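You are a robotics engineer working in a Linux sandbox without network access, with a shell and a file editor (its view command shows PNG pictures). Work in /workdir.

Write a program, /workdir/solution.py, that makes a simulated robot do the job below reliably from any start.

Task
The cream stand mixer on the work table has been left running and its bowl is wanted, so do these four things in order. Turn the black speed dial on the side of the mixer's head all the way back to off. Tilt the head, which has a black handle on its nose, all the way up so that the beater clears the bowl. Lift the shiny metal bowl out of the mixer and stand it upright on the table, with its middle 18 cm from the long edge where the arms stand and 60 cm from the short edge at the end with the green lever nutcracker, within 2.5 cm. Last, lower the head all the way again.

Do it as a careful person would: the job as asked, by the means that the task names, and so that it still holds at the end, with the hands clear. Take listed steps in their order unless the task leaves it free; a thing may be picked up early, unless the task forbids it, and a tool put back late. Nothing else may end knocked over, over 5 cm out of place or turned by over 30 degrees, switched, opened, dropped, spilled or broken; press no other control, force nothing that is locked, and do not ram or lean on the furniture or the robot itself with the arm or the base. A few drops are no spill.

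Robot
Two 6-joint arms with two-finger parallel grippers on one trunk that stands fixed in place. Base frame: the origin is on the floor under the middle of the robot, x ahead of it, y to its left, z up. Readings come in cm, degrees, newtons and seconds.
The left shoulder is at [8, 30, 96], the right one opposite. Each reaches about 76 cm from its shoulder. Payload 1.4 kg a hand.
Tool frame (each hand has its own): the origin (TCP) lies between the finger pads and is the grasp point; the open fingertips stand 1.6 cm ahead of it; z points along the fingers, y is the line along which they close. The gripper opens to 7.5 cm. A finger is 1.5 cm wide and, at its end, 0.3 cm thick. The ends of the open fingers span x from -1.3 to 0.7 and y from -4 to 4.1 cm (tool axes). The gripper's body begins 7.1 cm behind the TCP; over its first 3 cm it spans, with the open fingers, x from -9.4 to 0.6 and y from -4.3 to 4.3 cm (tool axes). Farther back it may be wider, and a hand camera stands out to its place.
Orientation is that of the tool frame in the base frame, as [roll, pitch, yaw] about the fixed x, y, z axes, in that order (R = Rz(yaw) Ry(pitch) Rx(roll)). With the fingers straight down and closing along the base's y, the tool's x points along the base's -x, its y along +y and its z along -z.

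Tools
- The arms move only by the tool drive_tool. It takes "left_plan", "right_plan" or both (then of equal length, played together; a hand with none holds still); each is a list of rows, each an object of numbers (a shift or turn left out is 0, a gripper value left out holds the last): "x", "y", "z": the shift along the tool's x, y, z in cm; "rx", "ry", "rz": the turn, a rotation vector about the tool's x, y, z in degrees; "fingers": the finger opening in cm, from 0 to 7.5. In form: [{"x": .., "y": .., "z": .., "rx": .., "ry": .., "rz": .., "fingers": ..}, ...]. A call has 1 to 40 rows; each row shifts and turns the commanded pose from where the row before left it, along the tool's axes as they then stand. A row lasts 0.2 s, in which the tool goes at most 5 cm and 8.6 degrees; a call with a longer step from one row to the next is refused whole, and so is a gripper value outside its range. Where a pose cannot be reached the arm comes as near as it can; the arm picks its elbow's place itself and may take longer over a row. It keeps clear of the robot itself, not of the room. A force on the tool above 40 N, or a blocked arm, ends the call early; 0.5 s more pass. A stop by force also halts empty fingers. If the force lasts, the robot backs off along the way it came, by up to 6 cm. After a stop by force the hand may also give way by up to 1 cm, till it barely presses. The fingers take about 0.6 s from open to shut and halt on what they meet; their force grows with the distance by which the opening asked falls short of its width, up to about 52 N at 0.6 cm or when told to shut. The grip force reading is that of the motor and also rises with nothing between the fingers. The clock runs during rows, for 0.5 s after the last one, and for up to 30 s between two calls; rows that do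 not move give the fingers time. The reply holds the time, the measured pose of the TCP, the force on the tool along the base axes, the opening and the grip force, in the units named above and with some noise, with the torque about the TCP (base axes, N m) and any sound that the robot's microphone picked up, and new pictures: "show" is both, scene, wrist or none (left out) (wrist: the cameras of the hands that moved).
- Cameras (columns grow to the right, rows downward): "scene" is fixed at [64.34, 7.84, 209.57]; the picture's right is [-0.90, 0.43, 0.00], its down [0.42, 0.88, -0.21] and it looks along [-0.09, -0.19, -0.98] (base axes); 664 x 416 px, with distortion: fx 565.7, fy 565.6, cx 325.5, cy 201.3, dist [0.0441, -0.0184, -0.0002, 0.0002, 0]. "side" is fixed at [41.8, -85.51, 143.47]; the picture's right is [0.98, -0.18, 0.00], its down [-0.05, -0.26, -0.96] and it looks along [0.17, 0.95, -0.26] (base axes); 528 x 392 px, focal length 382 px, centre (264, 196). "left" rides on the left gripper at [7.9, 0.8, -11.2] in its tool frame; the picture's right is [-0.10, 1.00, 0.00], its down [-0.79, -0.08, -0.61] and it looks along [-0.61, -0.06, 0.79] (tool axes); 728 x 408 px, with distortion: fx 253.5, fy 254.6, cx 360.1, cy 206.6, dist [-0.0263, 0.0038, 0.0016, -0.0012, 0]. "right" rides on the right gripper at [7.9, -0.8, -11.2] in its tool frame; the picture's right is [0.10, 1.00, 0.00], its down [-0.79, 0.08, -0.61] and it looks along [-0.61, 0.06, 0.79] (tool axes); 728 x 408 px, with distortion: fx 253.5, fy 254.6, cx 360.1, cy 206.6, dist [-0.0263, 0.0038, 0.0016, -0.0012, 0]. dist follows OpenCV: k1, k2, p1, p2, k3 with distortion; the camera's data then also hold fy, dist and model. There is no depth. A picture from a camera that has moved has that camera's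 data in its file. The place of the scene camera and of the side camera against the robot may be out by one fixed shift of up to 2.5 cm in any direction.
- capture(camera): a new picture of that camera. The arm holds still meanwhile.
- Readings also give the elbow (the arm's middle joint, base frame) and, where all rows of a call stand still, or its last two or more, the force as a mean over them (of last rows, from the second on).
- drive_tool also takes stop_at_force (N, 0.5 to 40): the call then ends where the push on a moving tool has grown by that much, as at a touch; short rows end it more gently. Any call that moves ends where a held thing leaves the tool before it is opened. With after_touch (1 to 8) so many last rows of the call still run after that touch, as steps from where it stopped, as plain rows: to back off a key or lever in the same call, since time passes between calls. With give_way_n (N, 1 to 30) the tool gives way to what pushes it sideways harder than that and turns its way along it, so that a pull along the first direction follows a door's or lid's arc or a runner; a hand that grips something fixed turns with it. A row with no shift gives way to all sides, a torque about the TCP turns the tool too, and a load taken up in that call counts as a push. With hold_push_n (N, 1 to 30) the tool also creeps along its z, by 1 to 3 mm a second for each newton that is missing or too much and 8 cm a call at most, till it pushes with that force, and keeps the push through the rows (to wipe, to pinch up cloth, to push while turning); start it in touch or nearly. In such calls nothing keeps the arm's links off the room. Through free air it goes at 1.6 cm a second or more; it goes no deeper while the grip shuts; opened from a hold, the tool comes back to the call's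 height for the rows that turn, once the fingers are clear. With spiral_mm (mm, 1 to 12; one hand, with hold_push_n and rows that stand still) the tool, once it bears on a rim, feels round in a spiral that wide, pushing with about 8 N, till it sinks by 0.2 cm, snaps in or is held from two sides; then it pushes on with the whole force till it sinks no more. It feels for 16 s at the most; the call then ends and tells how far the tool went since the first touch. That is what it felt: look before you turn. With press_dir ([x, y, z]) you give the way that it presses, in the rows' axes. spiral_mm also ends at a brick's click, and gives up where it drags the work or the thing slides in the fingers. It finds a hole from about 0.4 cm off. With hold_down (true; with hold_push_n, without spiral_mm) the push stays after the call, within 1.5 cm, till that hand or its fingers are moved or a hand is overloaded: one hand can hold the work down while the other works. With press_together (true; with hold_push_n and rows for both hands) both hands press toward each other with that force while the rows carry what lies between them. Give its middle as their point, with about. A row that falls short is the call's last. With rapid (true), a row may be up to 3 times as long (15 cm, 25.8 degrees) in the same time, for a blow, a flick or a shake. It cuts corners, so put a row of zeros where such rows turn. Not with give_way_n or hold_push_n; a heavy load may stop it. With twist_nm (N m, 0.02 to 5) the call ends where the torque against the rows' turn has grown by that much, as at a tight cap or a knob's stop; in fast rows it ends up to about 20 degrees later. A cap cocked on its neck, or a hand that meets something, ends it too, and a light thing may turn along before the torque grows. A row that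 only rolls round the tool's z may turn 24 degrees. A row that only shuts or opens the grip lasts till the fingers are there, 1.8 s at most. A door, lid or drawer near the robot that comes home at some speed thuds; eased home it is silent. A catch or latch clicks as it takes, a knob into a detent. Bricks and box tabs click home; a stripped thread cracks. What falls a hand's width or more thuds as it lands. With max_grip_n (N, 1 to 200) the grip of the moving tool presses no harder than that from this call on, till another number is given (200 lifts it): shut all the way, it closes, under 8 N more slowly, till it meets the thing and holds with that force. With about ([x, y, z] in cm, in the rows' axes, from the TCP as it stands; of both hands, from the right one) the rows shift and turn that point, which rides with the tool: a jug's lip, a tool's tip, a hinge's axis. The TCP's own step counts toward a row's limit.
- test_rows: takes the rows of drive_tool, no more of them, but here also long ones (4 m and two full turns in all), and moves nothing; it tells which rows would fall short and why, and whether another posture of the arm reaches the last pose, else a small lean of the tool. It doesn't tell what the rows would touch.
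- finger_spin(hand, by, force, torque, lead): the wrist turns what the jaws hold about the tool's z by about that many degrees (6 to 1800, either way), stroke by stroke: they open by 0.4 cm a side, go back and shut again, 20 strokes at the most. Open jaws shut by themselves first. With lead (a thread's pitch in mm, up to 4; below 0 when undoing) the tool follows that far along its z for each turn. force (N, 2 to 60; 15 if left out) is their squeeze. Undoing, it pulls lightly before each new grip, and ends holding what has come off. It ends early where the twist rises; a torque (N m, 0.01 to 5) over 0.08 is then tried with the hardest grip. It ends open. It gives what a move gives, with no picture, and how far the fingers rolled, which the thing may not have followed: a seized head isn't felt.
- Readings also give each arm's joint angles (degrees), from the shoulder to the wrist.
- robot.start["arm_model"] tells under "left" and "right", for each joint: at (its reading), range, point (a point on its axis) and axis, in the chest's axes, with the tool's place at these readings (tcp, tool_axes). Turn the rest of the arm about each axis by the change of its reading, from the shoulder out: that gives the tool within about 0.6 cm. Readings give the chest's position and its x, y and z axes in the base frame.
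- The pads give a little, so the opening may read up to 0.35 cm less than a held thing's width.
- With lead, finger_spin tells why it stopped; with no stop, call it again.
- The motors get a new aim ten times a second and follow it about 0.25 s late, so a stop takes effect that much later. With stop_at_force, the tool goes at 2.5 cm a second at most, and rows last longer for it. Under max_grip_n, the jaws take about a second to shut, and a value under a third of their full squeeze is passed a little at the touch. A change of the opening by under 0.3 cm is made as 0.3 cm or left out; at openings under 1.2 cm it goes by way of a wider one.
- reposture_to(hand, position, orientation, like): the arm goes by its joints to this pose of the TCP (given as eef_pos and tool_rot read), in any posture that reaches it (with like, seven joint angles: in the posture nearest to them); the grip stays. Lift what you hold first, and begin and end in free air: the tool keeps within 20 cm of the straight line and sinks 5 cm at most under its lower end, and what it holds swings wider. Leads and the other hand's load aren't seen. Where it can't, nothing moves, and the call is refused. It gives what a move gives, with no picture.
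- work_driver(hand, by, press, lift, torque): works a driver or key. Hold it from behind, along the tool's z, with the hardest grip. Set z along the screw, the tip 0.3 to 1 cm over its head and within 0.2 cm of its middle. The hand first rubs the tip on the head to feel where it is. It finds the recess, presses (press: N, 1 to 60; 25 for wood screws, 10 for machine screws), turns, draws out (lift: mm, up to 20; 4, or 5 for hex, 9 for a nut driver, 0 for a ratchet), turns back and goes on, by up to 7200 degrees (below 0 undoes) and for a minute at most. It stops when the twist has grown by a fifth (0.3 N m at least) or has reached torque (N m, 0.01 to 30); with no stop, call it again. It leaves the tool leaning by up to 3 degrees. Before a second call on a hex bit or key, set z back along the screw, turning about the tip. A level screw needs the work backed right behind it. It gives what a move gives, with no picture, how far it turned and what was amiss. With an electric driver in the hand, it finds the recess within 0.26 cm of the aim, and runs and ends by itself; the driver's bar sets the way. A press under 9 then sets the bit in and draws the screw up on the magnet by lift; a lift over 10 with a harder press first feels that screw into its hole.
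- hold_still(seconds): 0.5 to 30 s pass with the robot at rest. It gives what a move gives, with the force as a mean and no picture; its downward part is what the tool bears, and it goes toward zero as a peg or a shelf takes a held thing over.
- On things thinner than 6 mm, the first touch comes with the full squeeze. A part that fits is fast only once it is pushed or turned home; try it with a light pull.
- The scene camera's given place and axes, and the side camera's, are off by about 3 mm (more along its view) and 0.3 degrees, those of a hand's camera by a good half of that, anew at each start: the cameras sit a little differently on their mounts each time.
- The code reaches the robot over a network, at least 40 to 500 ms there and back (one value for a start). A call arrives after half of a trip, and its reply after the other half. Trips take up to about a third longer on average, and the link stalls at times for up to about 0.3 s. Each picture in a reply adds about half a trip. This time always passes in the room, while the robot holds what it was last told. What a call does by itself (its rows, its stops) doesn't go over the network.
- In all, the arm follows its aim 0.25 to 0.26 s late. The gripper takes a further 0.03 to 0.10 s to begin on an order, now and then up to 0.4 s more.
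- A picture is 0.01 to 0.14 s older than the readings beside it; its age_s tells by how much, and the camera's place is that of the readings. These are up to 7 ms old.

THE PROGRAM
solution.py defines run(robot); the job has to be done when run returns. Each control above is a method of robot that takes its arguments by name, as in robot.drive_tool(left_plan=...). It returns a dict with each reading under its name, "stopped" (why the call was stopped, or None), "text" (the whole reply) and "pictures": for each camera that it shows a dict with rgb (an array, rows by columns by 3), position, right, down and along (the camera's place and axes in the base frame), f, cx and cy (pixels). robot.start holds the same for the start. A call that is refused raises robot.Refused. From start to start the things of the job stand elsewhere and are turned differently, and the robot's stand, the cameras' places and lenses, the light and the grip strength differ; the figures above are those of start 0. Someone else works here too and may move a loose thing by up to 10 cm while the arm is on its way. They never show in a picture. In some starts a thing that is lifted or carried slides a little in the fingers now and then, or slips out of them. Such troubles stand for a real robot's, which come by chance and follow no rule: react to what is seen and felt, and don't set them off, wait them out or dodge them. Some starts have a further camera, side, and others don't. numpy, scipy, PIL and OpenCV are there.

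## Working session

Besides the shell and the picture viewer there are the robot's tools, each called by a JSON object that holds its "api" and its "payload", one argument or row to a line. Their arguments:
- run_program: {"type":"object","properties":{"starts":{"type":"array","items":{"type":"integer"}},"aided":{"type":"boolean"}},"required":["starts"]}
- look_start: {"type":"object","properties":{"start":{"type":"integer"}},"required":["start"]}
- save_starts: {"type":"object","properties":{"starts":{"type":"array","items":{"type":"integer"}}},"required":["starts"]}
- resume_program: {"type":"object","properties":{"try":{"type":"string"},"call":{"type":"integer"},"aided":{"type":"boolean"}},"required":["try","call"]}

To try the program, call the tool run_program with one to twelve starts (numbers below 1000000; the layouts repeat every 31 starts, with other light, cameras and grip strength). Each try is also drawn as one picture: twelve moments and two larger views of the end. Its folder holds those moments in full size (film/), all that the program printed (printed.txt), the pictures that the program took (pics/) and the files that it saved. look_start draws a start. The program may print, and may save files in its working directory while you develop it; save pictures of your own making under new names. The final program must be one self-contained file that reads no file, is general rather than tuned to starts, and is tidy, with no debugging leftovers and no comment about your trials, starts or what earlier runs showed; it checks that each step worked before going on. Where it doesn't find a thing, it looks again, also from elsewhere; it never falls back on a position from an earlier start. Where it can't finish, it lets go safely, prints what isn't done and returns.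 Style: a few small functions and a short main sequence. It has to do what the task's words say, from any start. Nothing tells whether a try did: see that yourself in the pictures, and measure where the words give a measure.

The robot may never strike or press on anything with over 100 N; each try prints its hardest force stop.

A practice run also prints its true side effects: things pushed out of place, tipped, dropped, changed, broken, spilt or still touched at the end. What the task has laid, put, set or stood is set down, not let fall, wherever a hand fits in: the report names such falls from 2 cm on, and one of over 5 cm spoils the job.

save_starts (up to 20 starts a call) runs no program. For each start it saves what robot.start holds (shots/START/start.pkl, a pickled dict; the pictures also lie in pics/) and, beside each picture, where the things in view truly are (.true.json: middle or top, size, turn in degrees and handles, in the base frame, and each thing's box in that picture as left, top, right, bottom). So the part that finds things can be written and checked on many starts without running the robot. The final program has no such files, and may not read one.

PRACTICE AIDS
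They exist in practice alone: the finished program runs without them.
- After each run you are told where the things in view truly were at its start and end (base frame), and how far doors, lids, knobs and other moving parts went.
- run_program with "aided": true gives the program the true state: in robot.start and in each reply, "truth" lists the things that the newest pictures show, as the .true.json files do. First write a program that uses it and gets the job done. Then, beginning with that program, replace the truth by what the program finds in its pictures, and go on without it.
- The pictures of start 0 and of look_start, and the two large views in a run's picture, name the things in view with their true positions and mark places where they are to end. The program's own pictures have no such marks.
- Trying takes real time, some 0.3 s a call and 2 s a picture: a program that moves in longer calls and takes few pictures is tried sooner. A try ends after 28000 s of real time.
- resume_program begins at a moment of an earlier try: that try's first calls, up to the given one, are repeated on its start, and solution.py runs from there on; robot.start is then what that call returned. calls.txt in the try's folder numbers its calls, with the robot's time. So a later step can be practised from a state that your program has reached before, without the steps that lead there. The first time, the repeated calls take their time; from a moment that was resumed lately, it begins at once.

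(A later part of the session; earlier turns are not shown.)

View /workdir/tmp/m.png

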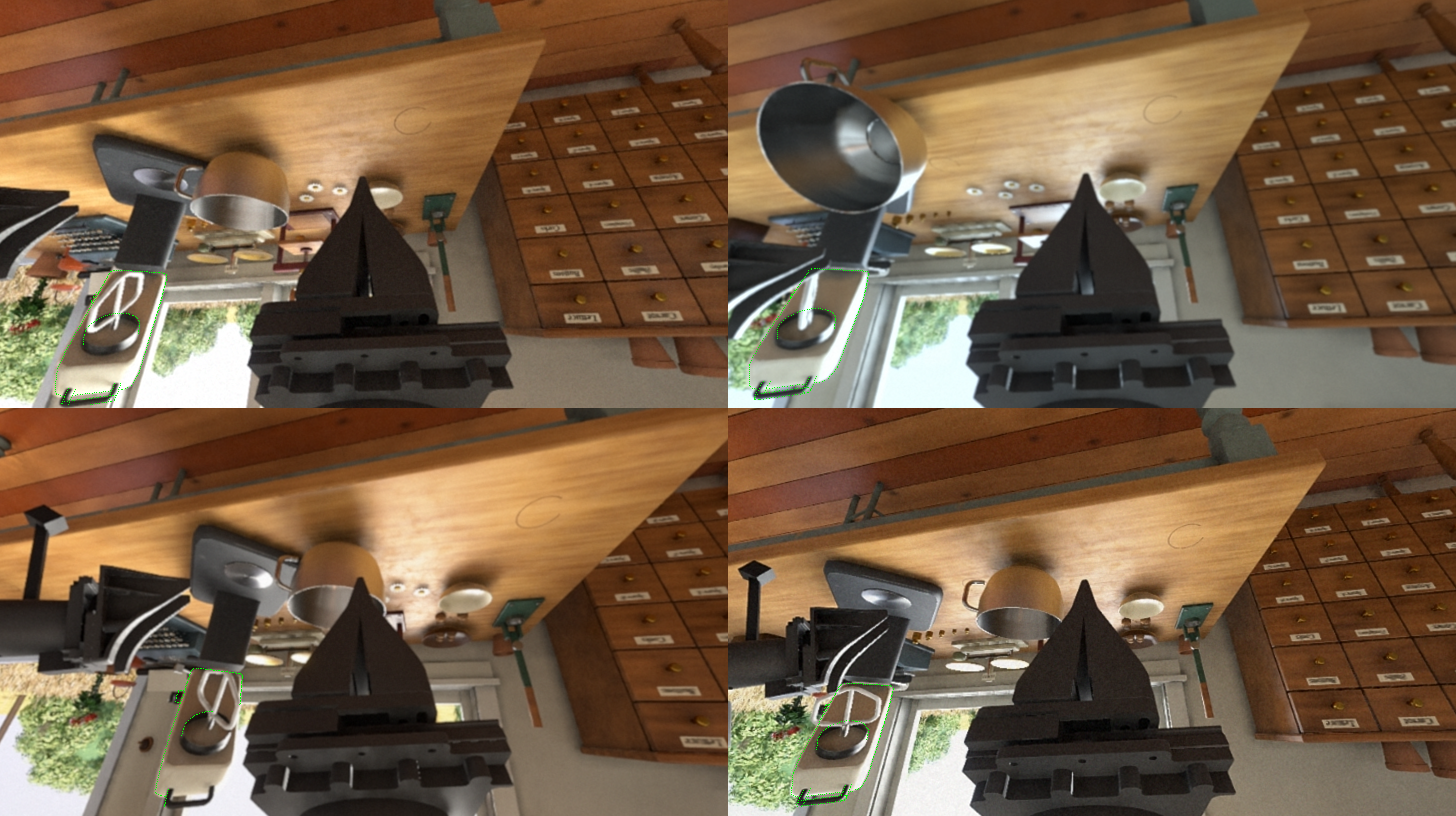

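```bash
cd /workdir && cat mk.sh pr.sh && cat src/a_vision.py src/b_arm.py
```

```text
#!/bin/bash
cat src/[a-z]_*.py "$@" > solution.py; python3 -c "import solution"
#!/bin/bash
sed -E 's/ +/ /g; s/\[ /[/g; s/ \]/]/g; s/([0-9]\.[0-9]{3})[0-9]+/\1/g' runs/$1/printed.txt | grep -av "^ *$"
"""Switch a stand mixer off, tilt its head up, stand its bowl on the table and lower the head.

The arms' readings are some degrees off and their joints are soft, so each grip is aimed
by matching the mixer's outline in the hand's own camera. Lengths are in cm, angles in
degrees, and poses are 4 x 4 matrices.
"""
from itertools import cycle

import cv2
import numpy as np
from numpy.linalg import inv, norm
from scipy.linalg import expm, logm
from scipy.spatial import ConvexHull
from scipy.spatial.transform import Rotation

X, Y, Z = np.eye(3)
RANDOM = np.random.default_rng(0)

# The mixer's frame: origin on the table under the bowl, x to the nose, y to the dial's side.
HINGE = np.array([-20.4, 0, 23.2])
DIAL = np.array([-15.5, 0, 28.8])
TILT_UP = 50
TABLE_HEIGHT = 80
FROM_LONG_EDGE, FROM_SHORT_EDGE = 18, 60


class Failure(Exception):
    """A step could not be done."""


# ---------------------------------------------------------------- poses

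def shift(vector):
    pose = np.eye(4)
    pose[:3, 3] = vector
    return pose


def turn(vector, about=(0, 0, 0)):
    """The turn by a rotation vector about a point."""
    pose = np.eye(4)
    pose[:3, :3] = Rotation.from_rotvec(vector, degrees=True).as_matrix()
    return shift(about) @ pose @ inv(shift(about))


def tool(position, yaw, dip, roll=0):
    """A hand that points along yaw, dip below the level; at roll 0 its camera is underneath."""
    return shift(position) @ turn(yaw * Z) @ turn((90 + dip) * Y) @ turn(roll * Z)


def rotation_of(pose):
    return Rotation.from_matrix(pose[:3, :3]).as_rotvec(degrees=True)


def yaw_of(pose):
    return np.degrees(np.arctan2(pose[1, 0], pose[0, 0]))


def apply(pose, points):
    return np.asarray(points) @ pose[:3, :3].T + pose[:3, 3]


def placed(pose, solids):
    return [apply(pose, solid) for solid in solids]


def grid(xs, ys, z):
    return np.stack(np.meshgrid(xs, ys, z, indexing="ij"), -1)[:, :, 0]


# ---------------------------------------------------------------- shapes: lists of convex solids

def slab(x0, x1, half_width, radius, z):
    """A level rectangle with rounded corners."""
    corner = [(radius * (1 - np.cos(a)), radius * (1 - np.sin(a))) for a in np.radians([0, 30, 60, 90])]
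    return np.array([(x, side * (half_width - dy), z)
                     for dx, dy in corner for x in (x0 + dx, x1 - dx) for side in (1, -1)])


def box(xs, ys, zs):
    return np.array([(x, y, z) for x in xs for y in ys for z in zs], float)


def lathe(*profile):
    """A solid that is round about z, from pairs of radius and height."""
    return np.array([(r * np.cos(a), r * np.sin(a), z)
                     for r, z in profile for a in np.radians(range(0, 360, 9))])


def wire(radius, *points):
    ball = np.array([radius * v / norm(v) for v in box(*[(-1, 0, 1)] * 3) if v.any()])
    return [np.vstack([a + ball, b + ball]) for a, b in zip(points, points[1:])]


def tilted(tilt):
    return turn(-tilt * Y, HINGE)


def dialled(angle):
    """The dial's frame: z points out of the head, y lies along the fin."""
    return shift(DIAL) @ turn(-90 * X) @ turn(-angle * Z)


STAND = [np.vstack([slab(-22.9, -12.4, 5.6, 1.8, 3.45), slab(-22.25, -12.8, 5.45, 1.8, 22.4)]),
         np.vstack([box((-24.4, 10.4), (-9.8, 9.8), (0.9, 2.05)), box((-21.7, 7.7), (-12.5, 12.5), (0.9, 2.05)),
                    box((-23.4, 9.4), (-8.8, 8.8), [3.45]), box((-20.7, 6.7), (-11.5, 11.5), [3.45])])]
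SHELL = np.vstack([slab(23.4, 30.9, 4.95, 0.7, 6.9), slab(22.95, 31.55, 5.9, 1.05, 6.15),
                   slab(22.9, 34.85, 6.25, 1, 1.95), slab(22.85, 34.95, 6.25, 1.15, -19.8),
                   slab(25.7, 34.75, 6, 0.95, -22.9), slab(27.1, 34.5, 4.7, 0.3, -24)])[:, ::-1]
VENTS = [box((x - 0.31, x + 0.31), (-4, 4), (34.85, 34.9)) for x in np.linspace(-19.92, -12.87, 6)]
HEAD = [SHELL, *VENTS, lathe((4.27, 20.6), (4.27, 24)),
        *wire(0.52, (6, 3.4, 28.8), (9.6, 3.35, 28.8), (9.6, -3.35, 28.8), (6, -3.4, 28.8)),
        *placed(dialled(0), [lathe((3.43, 6.15), (3.43, 6.25)), lathe((1.48, 6.2), (1.48, 7.6))])]
BOWL = [lathe((5.25, 1.45), (7.3, 2.95), (8.8, 4.95), (9.6, 7.95), (10, 10.95), (10, 15.05)), lathe((10, 15), (10, 15.05)),
        *wire(0.55, (0, 9.5, 13.25), (0, 11.9, 13.25), (0, 13, 12.1), (0, 13, 7.7), (0, 11.9, 6.55), (0, 8.5, 6.55))]
SEAT = shift(4.05 * Z)


def mixer_shape(tilt):
    return STAND + placed(tilted(tilt), HEAD)


def gripper(opening):
    finger = np.vstack([box((1, -1.5), (-0.25, 0.6), [1.9]), box((0.4, -6), (-0.4, 3.5), [-6.4]), [(0.7, 2, -3)]])
    finger = finger + opening / 2 * Y
    return [finger, finger * (1, -1, 1), box((0.6, -9.4), (-5, 5), (-6.2, -12))]


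# ---------------------------------------------------------------- seeing

class View:
    """A picture without distortion, with its edges sorted by direction."""
    DIRECTIONS = 12

    def __init__(self, picture, screens=()):
        self.screens = list(screens)
        self.pose = shift(picture["position"])
        self.pose[:3, :3] = Rotation.from_matrix(np.c_[picture["right"], picture["down"], picture["along"]]).as_matrix()
        self.lens = np.array([[picture["f"], 0, picture["cx"]],
                              [0, picture.get("fy", picture["f"]), picture["cy"]], [0, 0, 1]])
        self.size = picture["rgb"].shape[1::-1]
        maps = cv2.initUndistortRectifyMap(self.lens, np.array(picture.get("dist", [0] * 5), float), None,
                                           self.lens, self.size, cv2.CV_32F)
        self.image = cv2.remap(np.sqrt(picture["rgb"].astype(np.float32) + 4), *maps, cv2.INTER_CUBIC,
                               borderMode=cv2.BORDER_REPLICATE)
        smooth = cv2.GaussianBlur(self.image, (0, 0), 0.9)
        across, down = cv2.Sobel(smooth, -1, 1, 0) / 8, cv2.Sobel(smooth, -1, 0, 1) / 8
        power = (across ** 2 + down ** 2).sum(2) + 1e-6
        peak = cv2.dilate(power, np.ones((5, 5)))
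        ridge = power / peak * np.sqrt(peak) / (np.sqrt(peak) + 0.25) * peak / (peak + 0.01)
        self.edges = [np.float32(ridge * (((across * np.cos(a) + down * np.sin(a)) ** 2).sum(2) / power) ** 6)
                      for a in np.arange(self.DIRECTIONS) * np.pi / self.DIRECTIONS]

    def pixels(self, points):
        local = apply(inv(self.pose), points) @ self.lens.T
        return np.float32(local[..., :2] / np.maximum(local[..., 2:], 0.1))

    def colours(self, points):
        """The picture's colours at a grid of points."""
        return cv2.remap(self.image, self.pixels(points), None, cv2.INTER_LINEAR, borderMode=cv2.BORDER_REPLICATE)

    def outline(self, solids, screens=()):
        """Points along the solids' visible outlines, and the direction of the edge at each."""
        eye, ends = self.pose[:3, 3], []
        for solid in solids:
            faces = np.sort(ConvexHull(np.vstack([solid, eye])).simplices)
            ends.extend(solid[faces[faces[:, 2] == len(solid), :2]])
        a, b = np.swapaxes(ends, 0, 1)
        lengths = norm(np.cross(a - eye, b - eye), axis=1) / norm(a - eye, axis=1) / norm(b - eye, axis=1)
        run = np.r_[0, np.cumsum(lengths) * self.lens[0, 0]]
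        part, index = np.modf(np.interp(np.arange(0.5, run[-1], max(1, run[-1] / 700)), run, range(len(run))))
        a, b = a[index.astype(int)], b[index.astype(int)]
        points = a + part[:, None] * (b - a)
        pixels = self.pixels(points)
        seen = ((pixels > 3) & (pixels < np.array(self.size) - 4)).all(1)
        for solid in [*solids, *screens, *self.screens]:
            planes = ConvexHull(solid - eye).equations
            slope = (points - eye) @ planes[:, :3].T + 1e-9
            cuts = -(planes[:, 3] + 0.03) / slope
            leaves = np.minimum(np.where(slope > 0, cuts, 1).min(1), 1 - 0.5 / norm(points - eye, axis=1))
            seen &= np.where(slope < 0, cuts, 0).max(1) > leaves
        along = self.pixels(points + 0.1 * (b - a)) - pixels
        direction = np.round(np.arctan2(along[:, 0], -along[:, 1]) / np.pi * self.DIRECTIONS) % self.DIRECTIONS
        return points[seen], direction[seen].astype(int)

    def match(self, solids, pose, freedoms, screens=()):
        """The pose near the given one where the outline lies on edges best, and how well (0 to 1).

        Each freedom is a motion of the size by which the given pose may be wrong.
        """
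        twists = np.array([logm(motion).real for motion in freedoms])
        best, spread = np.zeros((1, len(twists))), np.eye(len(twists))
        for blur, counts in ((5, (5000, 1500, 1500)), (2.5, (800,) * 4), (1.2, (400,) * 6), (0.5, (200,) * 8)):
            motion = expm(np.tensordot(best[0], twists, 1))
            points, direction = self.outline(placed(motion @ pose, solids), screens)
            if len(points) < 15:
                return pose, 0
            slopes = np.array([(self.pixels(points + 0.01 * apply(twist, points)) - self.pixels(points)) / 0.01
                               for twist in twists]).reshape(len(twists), -1)
            local = inv(np.eye(len(twists)) * 4 + slopes @ slopes.T / len(points) / (0.6 * blur) ** 2)
            points = apply(inv(motion), points)
            maps = [cv2.GaussianBlur(edge, (0, 0), blur) - cv2.blur(edge, (31, 31)) for edge in self.edges]
            for count in counts:
                tries = best[RANDOM.integers(len(best), size=count)]
                tries = np.vstack([best, tries + RANDOM.multivariate_normal(0 * best[0], spread, count)])
                motions = expm(np.tensordot(tries, twists, 1))
                pixels = self.pixels(points @ motions[:, :3, :3].swapaxes(1, 2) + motions[:, None, :3, 3])
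                fit = sum(cv2.remap(maps[d], np.ascontiguousarray(pixels[:, direction == d]), None, cv2.INTER_LINEAR).sum(1)
                          for d in set(direction)) * np.hypot(1, blur) / len(points)
                order = np.argsort(0.002 * (tries ** 2).sum(1) - fit)[:count // 25]
                best, spread = tries[order], local
        return expm(np.tensordot(best.mean(0), twists, 1)) @ pose, fit[order[0]]


def loose(frame, lengths, angles):
    """Freedoms to shift along a frame's three axes and to turn about them; a size of 0 leaves one out."""
    motions = [make(vector) for make, sizes in ((shift, lengths), (turn, angles))
               for vector in np.eye(3) * sizes if vector.any()]
    return [frame @ motion @ inv(frame) for motion in motions]


def best_of(finds):
    return max(finds, key=lambda find: find[1])


# ---------------------------------------------------------------- moving

class Arm:
    """One arm: its commanded pose and its latest readings."""
    STICTION = np.array([0.12, 0.55, 0, 0.38, 0.2, 0.2, 0.1])  # degrees by which each joint stops short
    SOFTNESS = 33 / np.array([80, 80, 80, 80, 13, 13, 13])  # degrees that each gives way, per N cm / degree
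    LEAST_ELBOW = 23

    def __init__(self, robot, hand):
        self.robot, self.hand, self.reply = robot, hand, robot.start
        self.model = robot.start["arm_model"][hand]
        self.command = self.pose

    def reading(self, name):
        return np.array(self.reply[f"{self.hand}_{name}"])

    @property
    def pose(self):
        pose = shift(self.reading("eef_pos"))
        pose[:3, :3] = Rotation.from_euler("xyz", self.reading("tool_rot"), degrees=True).as_matrix()
        return pose

    @property
    def opening(self):
        return self.reading("gripper_width")

    def kinematics(self, joints):
        """The tool's pose at these joint angles, and how it shifts and turns for a degree of each."""
        chain, axes = shift(self.robot.start["chest position"]), []
        for angle, point, axis in zip(joints - self.model["at"], self.model["point"], np.array(self.model["axis"])):
            axes.append((apply(chain, point), chain[:3, :3] @ axis))
            chain = chain @ turn(angle * axis, point)
        end = shift(self.model["tcp"])
        end[:3, :3] = Rotation.from_matrix(np.transpose(self.model["tool_axes"])).as_matrix()
        pose = chain @ end
        return pose, np.array([[*np.radians(np.cross(axis, pose[:3, 3] - point)), *axis] for point, axis in axes]).T

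    def joints_for(self, goal):
        """The joint angles that come nearest to a pose; its place counts more than its orientation."""
        joints, weights = self.reading("joint angles"), np.repeat([1, 0.15], 3)
        low, high = np.transpose(self.model["range"])
        margin = np.minimum(1.5, high - low)
        low[3] = self.LEAST_ELBOW - margin[3]
        for _ in range(60):
            pose, slopes = self.kinematics(joints)
            miss = weights * np.r_[goal[:3, 3] - pose[:3, 3], rotation_of(goal @ inv(pose))]
            slopes = weights[:, None] * slopes
            slopes *= np.where(miss @ slopes > 0, joints < high - margin, joints > low + margin)
            step = np.linalg.solve(slopes.T @ slopes + 1e-4 * (1 + 20 * norm(miss)) * np.eye(len(joints)), miss @ slopes)
            joints = np.clip(joints + step / max(1, abs(step).max() / 15), low + margin, high - margin)
            if abs(step).max() < 0.02:
                break
        return joints

    def drive(self, rows, **options):
        self.reply = self.robot.drive_tool(**{f"{self.hand}_plan": rows}, **options)

    def move(self, *poses, pace=1.0, **options):
        """Lead the commanded pose through the poses in straight lines, as near as the arm reaches."""
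        rows = []
        for pose in poses:
            goal = self.kinematics(self.joints_for(pose))[0]
            way, swing = goal[:3, 3] - self.command[:3, 3], rotation_of(inv(self.command) @ goal)
            count = int(max(norm(way) / 3.5, norm(swing) / 8) / pace) + 1
            for _ in range(count):
                step = way @ self.command[:3, :3] / count
                rows.append(dict(zip(("x", "y", "z", "rx", "ry", "rz"), np.r_[step, swing / count].tolist())))
                self.command = self.command @ shift(step) @ turn(swing / count)
        for first in range(0, len(rows), 40):
            self.drive(rows[first:first + 40], **options)
            if self.reply["stopped"]:
                self.command = self.pose
                raise Failure(f"the {self.hand} arm was stopped: {self.reply['stopped']}")

    def leaning(self, pose, force, lever=(0, 0, 0)):
        """The command with which the hand, held at a pose, exerts a force at the end of a lever."""
        joints = self.joints_for(pose)
        load = np.r_[force, np.radians(np.cross(lever, force))]
        return self.kinematics(joints + self.SOFTNESS * (load @ self.kinematics(joints)[1]))[0]

    def settle(self, goal, tolerance=0.2):
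        """Lead each joint past its goal by as much as its friction holds it back."""
        wanted = self.joints_for(goal)
        for attempt in range(4):
            joints = self.joints_for(self.pose)
            lead, way = self.joints_for(self.command) - joints, np.sign(wanted - joints)
            past = way * np.maximum(self.STICTION, way * lead if attempt else 0)
            self.move(self.kinematics(wanted + np.where(abs(wanted - joints) > 0.12, past, lead))[0], pace=0.35)
            if norm((self.pose - goal)[:3, 3]) < tolerance:
                return

    def grip(self, opening, force=200):
        self.drive([{"fingers": opening}, {}], max_grip_n=force)

    def view(self):
        picture = self.robot.capture(camera=self.hand)["pictures"][self.hand]
        return View(picture, placed(self.pose, gripper(self.opening)))
```

```bash
cd /workdir && cat src/c_find.py src/d_job.py
```

```text
# ---------------------------------------------------------------- finding

def find_mixer(view):
    """The mixer's pose, from the pale top of its head with the dark vents, and how well it fits."""
    x, y, _ = np.moveaxis(grid(np.arange(-26, 9, 0.35), np.arange(-8.4, 8.5, 0.35), 0), -1, 0)
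    pattern = (abs(x + 9) < 14.5) & (abs(y) < 6)
    for vent in VENTS:
        pattern &= (abs(x - vent[:, 0].mean()) > 0.35) | (abs(y) > 4)
    finds, field = [], grid(*[np.arange(-65, 65, 0.35)] * 2, 0)
    for yaw in range(0, 360, 5):
        frame = shift([70, 0, TABLE_HEIGHT]) @ turn(yaw * Z)
        blue = view.colours(apply(frame, field + VENTS[0][0, 2] * Z))[..., 2]
        _, likeness, _, (column, row) = cv2.minMaxLoc(cv2.matchTemplate(blue, np.float32(pattern), cv2.TM_CCOEFF_NORMED))
        finds.append((frame @ shift(field[row, column] - (x[0, 0], y[0, 0], 0)), likeness))
    guess = best_of(finds)[0]
    return view.match(mixer_shape(0) + placed(SEAT, BOWL), guess, loose(guess, 1.5, 3 * Z))


def find_edge(view, frame, distances, half_span):
    """The first long edge on the table as one goes along the frame's x, as a frame whose x crosses it."""
    frames = [frame @ turn(angle * Z) for angle in np.arange(-12, 12, 0.25)]
    field = grid(distances, np.arange(-half_span, half_span), 0)
    brightness = np.array([view.colours(apply(turned, field)).sum(2) for turned in frames])
    steps = abs(np.median(brightness[:, 4:] - brightness[:, :-4], axis=2))
    strong = np.flatnonzero(steps.max(0) > 3)
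    if not len(strong):
        raise Failure("an edge of the table is not in sight")
    steps = steps[:, :strong[0] + 8]
    angle, index = np.unravel_index(steps.argmax(), steps.shape)
    return frames[angle] @ shift(distances[index + 2] * X)


def find_goal(view, mixer):
    """The place for the bowl, in the mixer's frame."""
    table = mixer @ turn(-yaw_of(mixer) * Z)
    long_edge = find_edge(view, table @ shift(35 * Y) @ turn(180 * Z), np.arange(8, 45, 0.2), 18)
    short_edge = find_edge(view, long_edge @ shift(-FROM_LONG_EDGE * X) @ turn(-90 * Z), np.arange(0, 100, 0.2), 12)
    end = view.colours(apply(short_edge, grid(np.arange(-30.0, 0), np.arange(-65.0, 15), 0)))
    if (end[..., 1] > end[..., 0] + 0.7).sum() < 30:
        raise Failure("the green nutcracker is not in sight at this end of the table")
    normals = np.array([long_edge[:3, 0], short_edge[:3, 0], mixer[:3, 2]])
    points = np.array([long_edge[:3, 3], short_edge[:3, 3], mixer[:3, 3]])
    return apply(inv(mixer), np.linalg.solve(normals, (normals * points).sum(1) - (FROM_LONG_EDGE, FROM_SHORT_EDGE, 0)))


def read_dial(view, mixer):
    """The dial's angle from off, by the white pointer on its black fin."""
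    x, y, _ = np.moveaxis(grid(np.arange(-7, 8) / 20, np.arange(-27, 28) / 20, 0), -1, 0)
    pattern = cv2.GaussianBlur(np.float32((abs(x) < 0.13) & (abs(y + 0.8) < 0.42)), (0, 0), 1.2)
    field = grid(np.arange(-14, 15) / 20, np.arange(-34, 35) / 20, 8.85)
    return best_of((angle, cv2.matchTemplate(view.colours(apply(mixer @ dialled(angle), field)).sum(2), pattern,
                                             cv2.TM_CCOEFF_NORMED).max()) for angle in range(-15, 136))


# ---------------------------------------------------------------- the job

DIAL_GRIP = tool(DIAL + 8.1 * Y, -90, 0, -30) @ shift(0.3 * X)
HEAD_GRIP = tool([9.5, 3.2, 28.8], -90, -15, -90)
BOWL_GRIP = tool([0, 12.2, 11.3], -90, 25)
LOOKOUTS = [tool([31, 44, 112], -7, 61), tool([28, 36, 110], -14, 60), tool([33, 50, 110], -20, 60)]
OPEN = 5.5
GOOD_FIT = 0.17
BOWL_WEIGHT = 7
ATTEMPTS = 4


def require(condition, trouble):
    if not condition:
        raise Failure(trouble)


class Job:
    """The right arm works while the left one holds its camera still on the mixer and the table.

    No two cameras agree on where things are, so the mixer's pose is kept for each of them,
    and all else is kept in the mixer's frame.
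    """

    def __init__(self, robot):
        self.robot, self.arm, self.watcher = robot, Arm(robot, "right"), Arm(robot, "left")
        self.lookouts = cycle(LOOKOUTS)
        self.mixer = self.watched = self.overseen = self.goal = None
        self.tilt, self.bowl, self.close = 0, SEAT, False

    def overview(self):
        return View(self.robot.capture(camera="scene")["pictures"]["scene"])

    def follow_mixer(self):
        """Allow for the mixer having been moved on the table."""
        view, shape = self.overview(), mixer_shape(self.tilt)
        overseen, fit = best_of(view.match(shape, self.overseen, loose(self.overseen, doubt * (X + Y), 2 * doubt * Z),
                                           placed(self.overseen @ self.bowl, BOWL)) for doubt in (1, 6))
        if fit > GOOD_FIT:
            motion = inv(self.overseen) @ overseen
            self.mixer, self.watched, self.overseen = self.mixer @ motion, self.watched @ motion, overseen
            self.goal = apply(inv(motion), self.goal)
            if self.bowl[2, 3] < 2:
                self.bowl = inv(motion) @ self.bowl

    def sight(self, doubt):
        """Take the mixer's pose anew from the working hand's camera."""
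        for widening in (1, 2, 3):
            view = self.arm.view()
            mixer, fit = view.match(mixer_shape(self.tilt) + placed(self.bowl, BOWL), self.mixer,
                                    loose(view.pose, widening * doubt, 2 * widening * doubt))
            if fit > GOOD_FIT:
                self.mixer = mixer
                return view
        raise Failure("the mixer is not where it was expected")

    def watch_tilt(self, guess):
        hinge = self.watched @ shift(HINGE)
        head, fit = self.watcher.view().match(HEAD, self.watched @ tilted(guess), loose(hinge, 0.2, 20 * Y))
        self.tilt = -rotation_of(inv(self.watched) @ head)[1]
        return self.tilt

    def watch_bowl(self, guess, freedoms):
        frame = self.watched
        bowl, fit = self.watcher.view().match(BOWL, frame @ guess, [frame @ motion @ inv(frame) for motion in freedoms])
        return inv(frame) @ bowl, fit

    def take_hold(self, grip, force, width):
        """Close in on a grip, looking again at each stop, and shut the fingers on it."""
        arm = self.arm
        arm.move(self.mixer @ grip @ shift(-11 * Z))
        self.sight(1.2)
        self.close = True
        arm.move(self.mixer @ grip @ shift(-5 * Z), pace=0.6)
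        self.sight(0.6)
        arm.settle(self.mixer @ grip @ shift(-3.5 * Z), 0.5)
        arm.settle(self.mixer @ grip, 0.5)
        self.sight(0.4)
        arm.settle(self.mixer @ grip, 0.25)
        arm.grip(0, force)
        require(abs(arm.opening - width) < 0.6, "the fingers missed their hold")

    def let_go(self):
        """Relax, open and draw the hand back."""
        arm, close, self.close = self.arm, self.close, False
        if close:
            arm.move(arm.pose, pace=0.5)
            arm.grip(OPEN)
            arm.move(arm.command @ shift(-10 * Z), pace=0.7)


def survey(job):
    """Find the mixer, and the bowl's place from the table's edges."""
    job.watcher.grip(0)
    job.watcher.move(next(job.lookouts))
    job.arm.grip(OPEN)
    job.arm.move(tool([36, -38, 97], 0, 60))
    view = job.watcher.view()
    job.overseen, fit = find_mixer(job.overview())
    require(fit > GOOD_FIT, "the mixer is not in sight")
    job.watched, fit = best_of(view.match(mixer_shape(0) + placed(SEAT, BOWL), job.overseen, loose(view.pose, 1.5, 3))
                               for _ in range(3))
    require(fit > GOOD_FIT, "the left hand's camera does not see the mixer")
    job.mixer, job.goal = job.overseen, find_goal(view, job.watched)


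def dial_angle(job):
    """Read the dial, from a second side if the first one does not show its pointer."""
    for distance, roll in ((16, -60), (14, -30), (18, -90)):
        job.arm.move(job.mixer @ tool(DIAL + distance * Y, -90, 0, roll))
        view = job.sight(1.2)
        angle, likeness = read_dial(view, job.mixer)
        if likeness > 0.62:
            return angle
    raise Failure("the dial's pointer cannot be made out")


def switch_off(job):
    job.follow_mixer()
    job.arm.move(job.mixer @ DIAL_GRIP @ shift(-13 * Z))
    job.sight(1.5)
    angle = dial_angle(job)
    if angle > 6:
        job.take_hold(DIAL_GRIP, 20, 3)
        stroke = np.linspace(0, min(angle + 14, 80), 4)[1:]
        job.arm.move(*[job.mixer @ turn(part * Y, DIAL) @ DIAL_GRIP for part in stroke], pace=0.6)
        job.let_go()
        require(dial_angle(job) <= 6, "the dial is not at off")


def swing_head(job, goal):
    """Lead the held head round its hinge step by step, pushing harder where it sticks, until it is at its stop."""
    arm, way, force = job.arm, np.sign(goal - job.tilt), 4
    tilt, step = job.tilt, 6
    for _ in range(30):
        before = apply(inv(job.mixer), arm.pose[:3, 3])
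        aim = tilted(tilt + way * step) @ HEAD_GRIP
        aim[:3, 3] = apply(tilted(way * step), before)
        push = job.mixer[:3, :3] @ np.cross(aim[:3, 3] - HINGE, way * Y)
        arm.move(arm.leaning(job.mixer @ aim, force * push / norm(push)), pace=0.5)
        require(arm.opening > 0.5, "the head's handle slipped from the fingers")
        a, b = ((place - HINGE) * (1, 0, 1) for place in (before, apply(inv(job.mixer), arm.pose[:3, 3])))
        advance = np.degrees(np.arctan2(np.cross(b, a) @ Y * way, a @ b))
        tilt += way * advance
        if advance < 2 and way * (goal - tilt) < 12 and way * (goal - job.watch_tilt(tilt)) < 1:
            return
        force += 0.55 * (step - advance)
        require(force < 32, "the head does not give way")
    raise Failure("the head does not come to its stop")


def tilt_head(job, goal):
    job.follow_mixer()
    tilt = np.clip(job.watch_tilt(job.tilt), 0, TILT_UP)
    job.tilt = min((0, TILT_UP), key=lambda stop: abs(stop - tilt)) if not 2 < tilt < TILT_UP - 2 else tilt
    job.arm.move(job.mixer @ tool([3, 21, 29 + job.tilt / 5], -100, 0, -90 + job.tilt))
    job.sight(1.2)
    job.take_hold(tilted(job.tilt) @ HEAD_GRIP, 30, 1.4)
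    swing_head(job, goal)
    job.let_go()
    require(abs(np.clip(job.watch_tilt(goal), 0, TILT_UP) - goal) < 1.5, "the head is not at its stop")
    job.tilt = goal


def carry(job, hold, place):
    """Bring the held bowl level to a place, by the way that is left as the left hand's camera sees it."""
    arm = job.arm
    felt = inv(job.mixer) @ arm.pose @ hold
    motion = shift(place) @ turn((job.heading - yaw_of(felt) + yaw_of(job.bowl)) * Z) @ inv(job.bowl)
    now, then = (arm.joints_for(arm.leaning(pose, BOWL_WEIGHT * Z, pose[:3, :3] @ hold[:3, 3]))
                 for pose in (arm.pose, job.mixer @ motion @ inv(job.mixer) @ arm.pose))
    arm.move(arm.kinematics(arm.joints_for(arm.command) + then - now)[0], pace=0.4)
    watch_held(job, hold)


def watch_held(job, hold):
    require(job.arm.opening > 0.4, "the bowl slipped from the fingers")
    felt = inv(job.mixer) @ job.arm.pose @ hold
    guess = job.bowl @ inv(job.felt) @ felt
    job.felt = felt
    bowl, fit = job.watch_bowl(guess, loose(guess @ shift(BOWL_GRIP[:3, 3]), 0.7, (5, 2, 2)))
    job.bowl = bowl if fit > 0.14 else guess


def move_bowl(job):
    arm = job.arm
    job.follow_mixer()
    arm.move(job.mixer @ tool([0, 24, 32], -90, 5, -30), job.mixer @ job.bowl @ BOWL_GRIP @ shift(-14 * Z))
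    job.take_hold(job.bowl @ BOWL_GRIP, 200, 1.1)
    hold = inv(arm.pose) @ job.mixer @ job.bowl
    job.felt, job.heading = job.bowl, yaw_of(job.bowl)
    raised = job.bowl[:3, 3] + 2.8 * Z
    arm.move(arm.leaning(shift(2.8 * Z) @ arm.pose @ turn(-4 * Y), BOWL_WEIGHT * Z, arm.pose[:3, :3] @ hold[:3, 3]), pace=0.3)
    watch_held(job, hold)
    place = job.goal - 0.8 * Y
    way = place / norm(place)
    for stop in (raised, 11 * way + 2 * (X + Y) + raised[2] * Z, min(23, norm(place)) * way + 5.5 * Z, place + 2.2 * Z):
        carry(job, hold, stop)
    for _ in range(3):
        carry(job, hold, place + 1.2 * Z)
        carry(job, hold, place - 1 * Z)
        if norm(job.bowl[:2, 3] - place[:2]) < 0.8:
            break
    job.let_go()
    guess = shift(job.bowl[:3, 3] * (X + Y)) @ turn(yaw_of(job.bowl) * Z)
    job.bowl, fit = job.watch_bowl(guess, loose(guess, 1.5 * (X + Y), 10 * Z))
    arm.move(shift(-7 * X + 6 * Z) @ arm.command)


def run(robot):
    job = Job(robot)
    steps = [("find the mixer and the bowl's place", survey),
             ("turn the dial to off", switch_off),
             ("tilt the head up", lambda job: tilt_head(job, TILT_UP)),
             ("stand the bowl on the table", move_bowl),
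             ("lower the head", lambda job: tilt_head(job, 0))]
    for name, step in steps:
        print('STEP', name)
        step(job)
    job.arm.move(job.mixer @ tool([6, 26, 32], -100, 0, -90))
```

```bash
cd /workdir && cat src/dbg.py off.py mont.py; cat body.py; ls runs; ls
```

```text
# ---- debug
import pickle,time,re
np.set_printoptions(precision=2,suppress=True,linewidth=200)
_S={}
def _tr(r):
    o=[]
    T={t['name']:t for t in r.get('truth',[])}
    if 'stand mixer head' in T:
        t=T['stand mixer head'];_S['M']=shift(np.r_[np.array(t['pivot'][:2])+[-14.4,14.4],80])@turn(135*Z);o.append(f"head {t['now']}")
    if 'stand mixer speed dial' in T and T['stand mixer speed dial']['now']>.3: o.append(f"dial {T['stand mixer speed dial']['now']}")
    if 'mixer bowl' in T and 'M' in _S:
        t=T['mixer bowl'];a=np.radians(t['yaw']);c=apply(inv(_S['M']),np.array(t['centre'])-[1.77*np.cos(a),1.77*np.sin(a),7.55])
        if norm(c-4.05*Z)>.2: o.append(f"bowl {c.round(1)} yaw {t['yaw']+135} tilt {t['tilt']}")
    if 'work table' in T and 'M' in _S and 'g' not in _S:
        _S['g']=apply(inv(_S['M']),np.array(T['work table']['top'])+[-25,55,0]);o.append(f"goal {_S['g']}")
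    return '; '.join(o)
class Spy:
    def __init__(s,robot):
        s._r=robot;s.start=robot.start;s.Refused=robot.Refused;s.last=robot.start;s.n=0
        print('start',_tr(robot.start))
        for c in robot.start.get('pictures',{}): s._log(c,robot.start)
    def _log(s,c,r):
        with open('log.pk','ab') as f: pickle.dump((s.n,c,dict(pictures={c:r['pictures'][c]},truth=r.get('truth',[])),{k:v for k,v in s.last.items() if k not in('pictures',)}),f)
    def capture(s,camera):
        r=s._r.capture(camera=camera);s.n+=1;s._log(camera,r)
        print(f'  [{s.n}] pic',camera,_tr(r));return r
    def __getattr__(s,k):
        def f(**a):
            r=getattr(s._r,k)(**a);s.n+=1
            if 'right_eef_pos' in r: s.last=r
            return r
        return f
_drive=Arm.drive
def _d(s,rows,**k):
    _drive(s,rows,**k);r=s.reply;p=s.pose
    print(f'  [{s.robot.n}]',s.hand[0],round(r['t']),'at',p[:3,3].round(1),'err',(p[:3,3]-s.command[:3,3]).round(1),rotation_of(p@inv(s.command)).round().astype(int),'F',s.reading('force').round().astype(int),'w',s.opening,'q',np.delete(s.reading('joint angles'),2).round().astype(int),r['stopped'] or '',*[l for l in r['text'].split('\n') if not l.startswith(('left_','right_','chest','t:')) and 'joints allow' not in l])
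Arm.drive=_d
_match=View.match
def _m(s,solids,pose,*a,**k):
    F,sc=_match(s,solids,pose,*a,**k);print('    match',len(solids),F[:3,3].round(1),'d',(F[:3,3]-pose[:3,3]).round(1),rotation_of(F@inv(pose)).round(1),'fit',round(float(sc),3))
    with open('match.pk','ab') as f: pickle.dump((_S['r'].n,solids,pose,a,k,F,sc),f)
    return F,sc
View.match=_m
_run=run
def run(robot):
    _S['r']=Spy(robot)
    try: _run(_S['r'])
    except Exception:
        import traceback;print('CRASH',traceback.format_exc())
    print('\n'*3000,end='')
def _wrap(ns,name,fmt):
    f=getattr(ns,name) if ns else globals()[name]
    def g(*a,**k):
        r=f(*a,**k);print(name.upper(),*fmt(r,*a));return r
    setattr(ns,name,g) if ns else globals().__setitem__(name,g)
_wrap(None,'find_goal',lambda r,*a:[r])
_wrap(None,'read_dial',lambda r,*a:r)
_wrap(Job,'watch_tilt',lambda r,*a:[round(r,1)])
_wrap(Job,'watch_bowl',lambda r,*a:[r[0][:3,3].round(1),rotation_of(r[0]).round(1)])
_wrap(Job,'take_hold',lambda r,j,g,*a:[(inv(j.mixer@g)@j.arm.pose)[:3,3],rotation_of(inv(j.mixer@g)@j.arm.pose).round(),j.arm.opening])
_ji=Job.__init__
def _j(s,r): _ji(s,r);_S['job']=s
Job.__init__=_j
_d2=Arm.drive
def _d3(s,rows,**k):
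    _d2(s,rows,**k);j=_S['job']
    with open('state.pk','ab') as f: pickle.dump((s.robot.n,{k:v for k,v in vars(j).items() if k not in('robot','arm','watcher','lookouts')},[(a.command,{k:v for k,v in a.reply.items() if k!='pictures'}) for a in (j.arm,j.watcher)]),f)
Arm.drive=_d3
import pickle,json,time,glob,sys
exec(''.join(open(f).read() for f in sorted(glob.glob('/workdir/src/[a-z]_*.py'))))
np.set_printoptions(precision=2,suppress=True,linewidth=170)
def things(s):
    return {t['name']:t for f in glob.glob(f'/workdir/shots/{s%31}/pics/*.true.json') for t in json.load(open(f))['things']}
def true_mixer(s):
    return shift(np.r_[np.array(things(s)['stand mixer head']['pivot'][:2])+[-14.4,14.4],80])@turn(135*Z)
def true_goal(s):
    t=things(s).get('work table');return None if t is None else np.array(t['top'])+[-25,55,0]
def rd(r,h):
    p=shift(r[h+'_eef_pos']);p[:3,:3]=Rotation.from_euler('xyz',r[h+'_tool_rot'],degrees=True).as_matrix();return p
def log(d):
    L=[];f=open(d+'/log.pk','rb')
    while 1:
        try:L.append(pickle.load(f))
        except EOFError:return L
def mkview(e):
    n,c,r,last=e
    return View(r['pictures'][c],placed(rd(last,c),gripper(last[c+'_gripper_width'])) if c in('left','right') else ())
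def draw(v,solids,screens=(),s=1):
    im=np.clip(v.image**2-4,0,255).astype(np.uint8);im=cv2.resize(im,None,fx=s,fy=s,interpolation=cv2.INTER_CUBIC)
    for p in v.pixels(v.outline(solids,screens)[0]): im[int((p[1]+.5)*s),int((p[0]+.5)*s)]=(0,255,0)
    return im
def save(ims,cols,f='/workdir/tmp/m.png'):
    ims=list(ims)+[0*ims[0]]*(-len(ims)%cols)
    cv2.imwrite(f,np.vstack([np.hstack(ims[i:i+cols]) for i in range(0,len(ims),cols)])[...,::-1])
def matches(d):
    L=[];f=open(d+'/match.pk','rb')
    while 1:
        try:L.append(pickle.load(f))
        except EOFError:return L
def crop(v,solids,centre,half,size=360,plain=False,gamma=1):
    s=size/(2*half);c=v.pixels(centre)
    A=np.float32([[s,0,size/2-s*c[0]],[0,s,size/2-s*c[1]]])
    im=cv2.warpAffine((255*np.clip((v.image**2-4)/255,0,1)**gamma).astype(np.uint8),A,(size,size),flags=cv2.INTER_CUBIC)
    if not plain:
        for p in v.pixels(v.outline(solids)[0]): cv2.circle(im,tuple(np.round(A@[*p,1]).astype(int).tolist()),0,(0,255,0))
    return im
import sys
from PIL import Image, ImageDraw
def mont(files,out,cols=3,scale=1.0):
    ims=[Image.open(f).convert('RGB') for f in files]
    w=int(max(i.width for i in ims)*scale);h=int(max(i.height for i in ims)*scale)
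    M=Image.new('RGB',(w*cols,h*((len(ims)+cols-1)//cols)))
    for k,(i,f) in enumerate(zip(ims,files)):
        i=i.resize((int(i.width*scale),int(i.height*scale)),Image.LANCZOS)
        d=ImageDraw.Draw(i);d.rectangle([0,0,6*len(f[-45:]),11],fill=(0,0,0));d.text((1,0),f[-45:],fill=(255,255,0))
        M.paste(i,((k%cols)*w,(k//cols)*h))
    M.save(out)
if __name__=='__main__':
    mont(sys.argv[4:],sys.argv[1],int(sys.argv[2]),float(sys.argv[3]))
def run(robot):
    robot.start['arm_model']=pickle.load(open('/workdir/shots/0/start.pkl','rb'))['arm_model']
    job=Job(robot);arm=job.arm;job.tilt=50
    f=open('/workdir/runs/010_start0/match.pk','rb')
    while 1:
        m=pickle.load(f)
        if m[0]>=58 and len(m[1])==22: job.mixer=m[5];break
    def truth():
        t={t['name']:t for t in robot.capture(camera='left')['truth']}['mixer bowl'];a=np.radians(t['yaw'])
        c=apply(inv(_S['M']),np.array(t['centre'])-[1.77*np.cos(a),1.77*np.sin(a),7.55])
        return shift(c)@turn((t['yaw']+135)*Z),t['tilt']
    for name in ((11.5,10,25),(11.5,9.2,25),(11.5,8.4,25),(11.5,10.8,25),(11.5,11.6,25),(11.5,10,18),(11.5,9.2,18),(11.5,9.5,32),(11,10,22),(11.9,10,22)):
        g=tool([0,*name[:2]],-90,name[2])
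        job.bowl=truth()[0]
        job.take_hold(job.bowl@g,200,1.1);p=arm.pose;c=arm.command;w=arm.opening
        hold=inv(p)@job.mixer@job.bowl
        arm.move(arm.leaning(shift(2.8*Z)@p@turn(-4*Y),7*Z,p[:3,:3]@hold[:3,3]),pace=.3);o=[]
        for force in (200,32,24,17,12):
            arm.grip(0,force);t=truth()[1];P=arm.pose
            o+=[f"| {arm.reading('gripper_force'):.0f}N w {arm.opening} T {P[:3,1]@arm.reading('wrist_torque'):.2f} tilt {t}"]
            if t>6: break
        print('RES',name,w,*o)
        arm.move(job.mixer@SEAT@inv(job.bowl)@inv(job.mixer)@arm.command,job.mixer@SEAT@g,pace=.3);job.let_go()
003_start0
004_start2
005_start2
006_start5
007_start2
008_start0
008_start1
008_start10
008_start13
008_start18
008_start21
008_start27
008_start33
008_start36
008_start39
008_start5
008_start8
009_start2
010_start0
010_start21
010_start5
010_start8
011_start21
012_start0
013_start0
body.py
cal.pkl
cal.py
kin.py
lib0.py
mk.sh
mont.py
off.py
pics
pr.sh
runs
shots
solution.py
src
start0
summ.py
t1.py
t10.py
t11.py
t12.py
t2.py
t3.py
t4.py
t5.py
t6.py
t7.py
t8.py
t9.py
tmp
view.py
```

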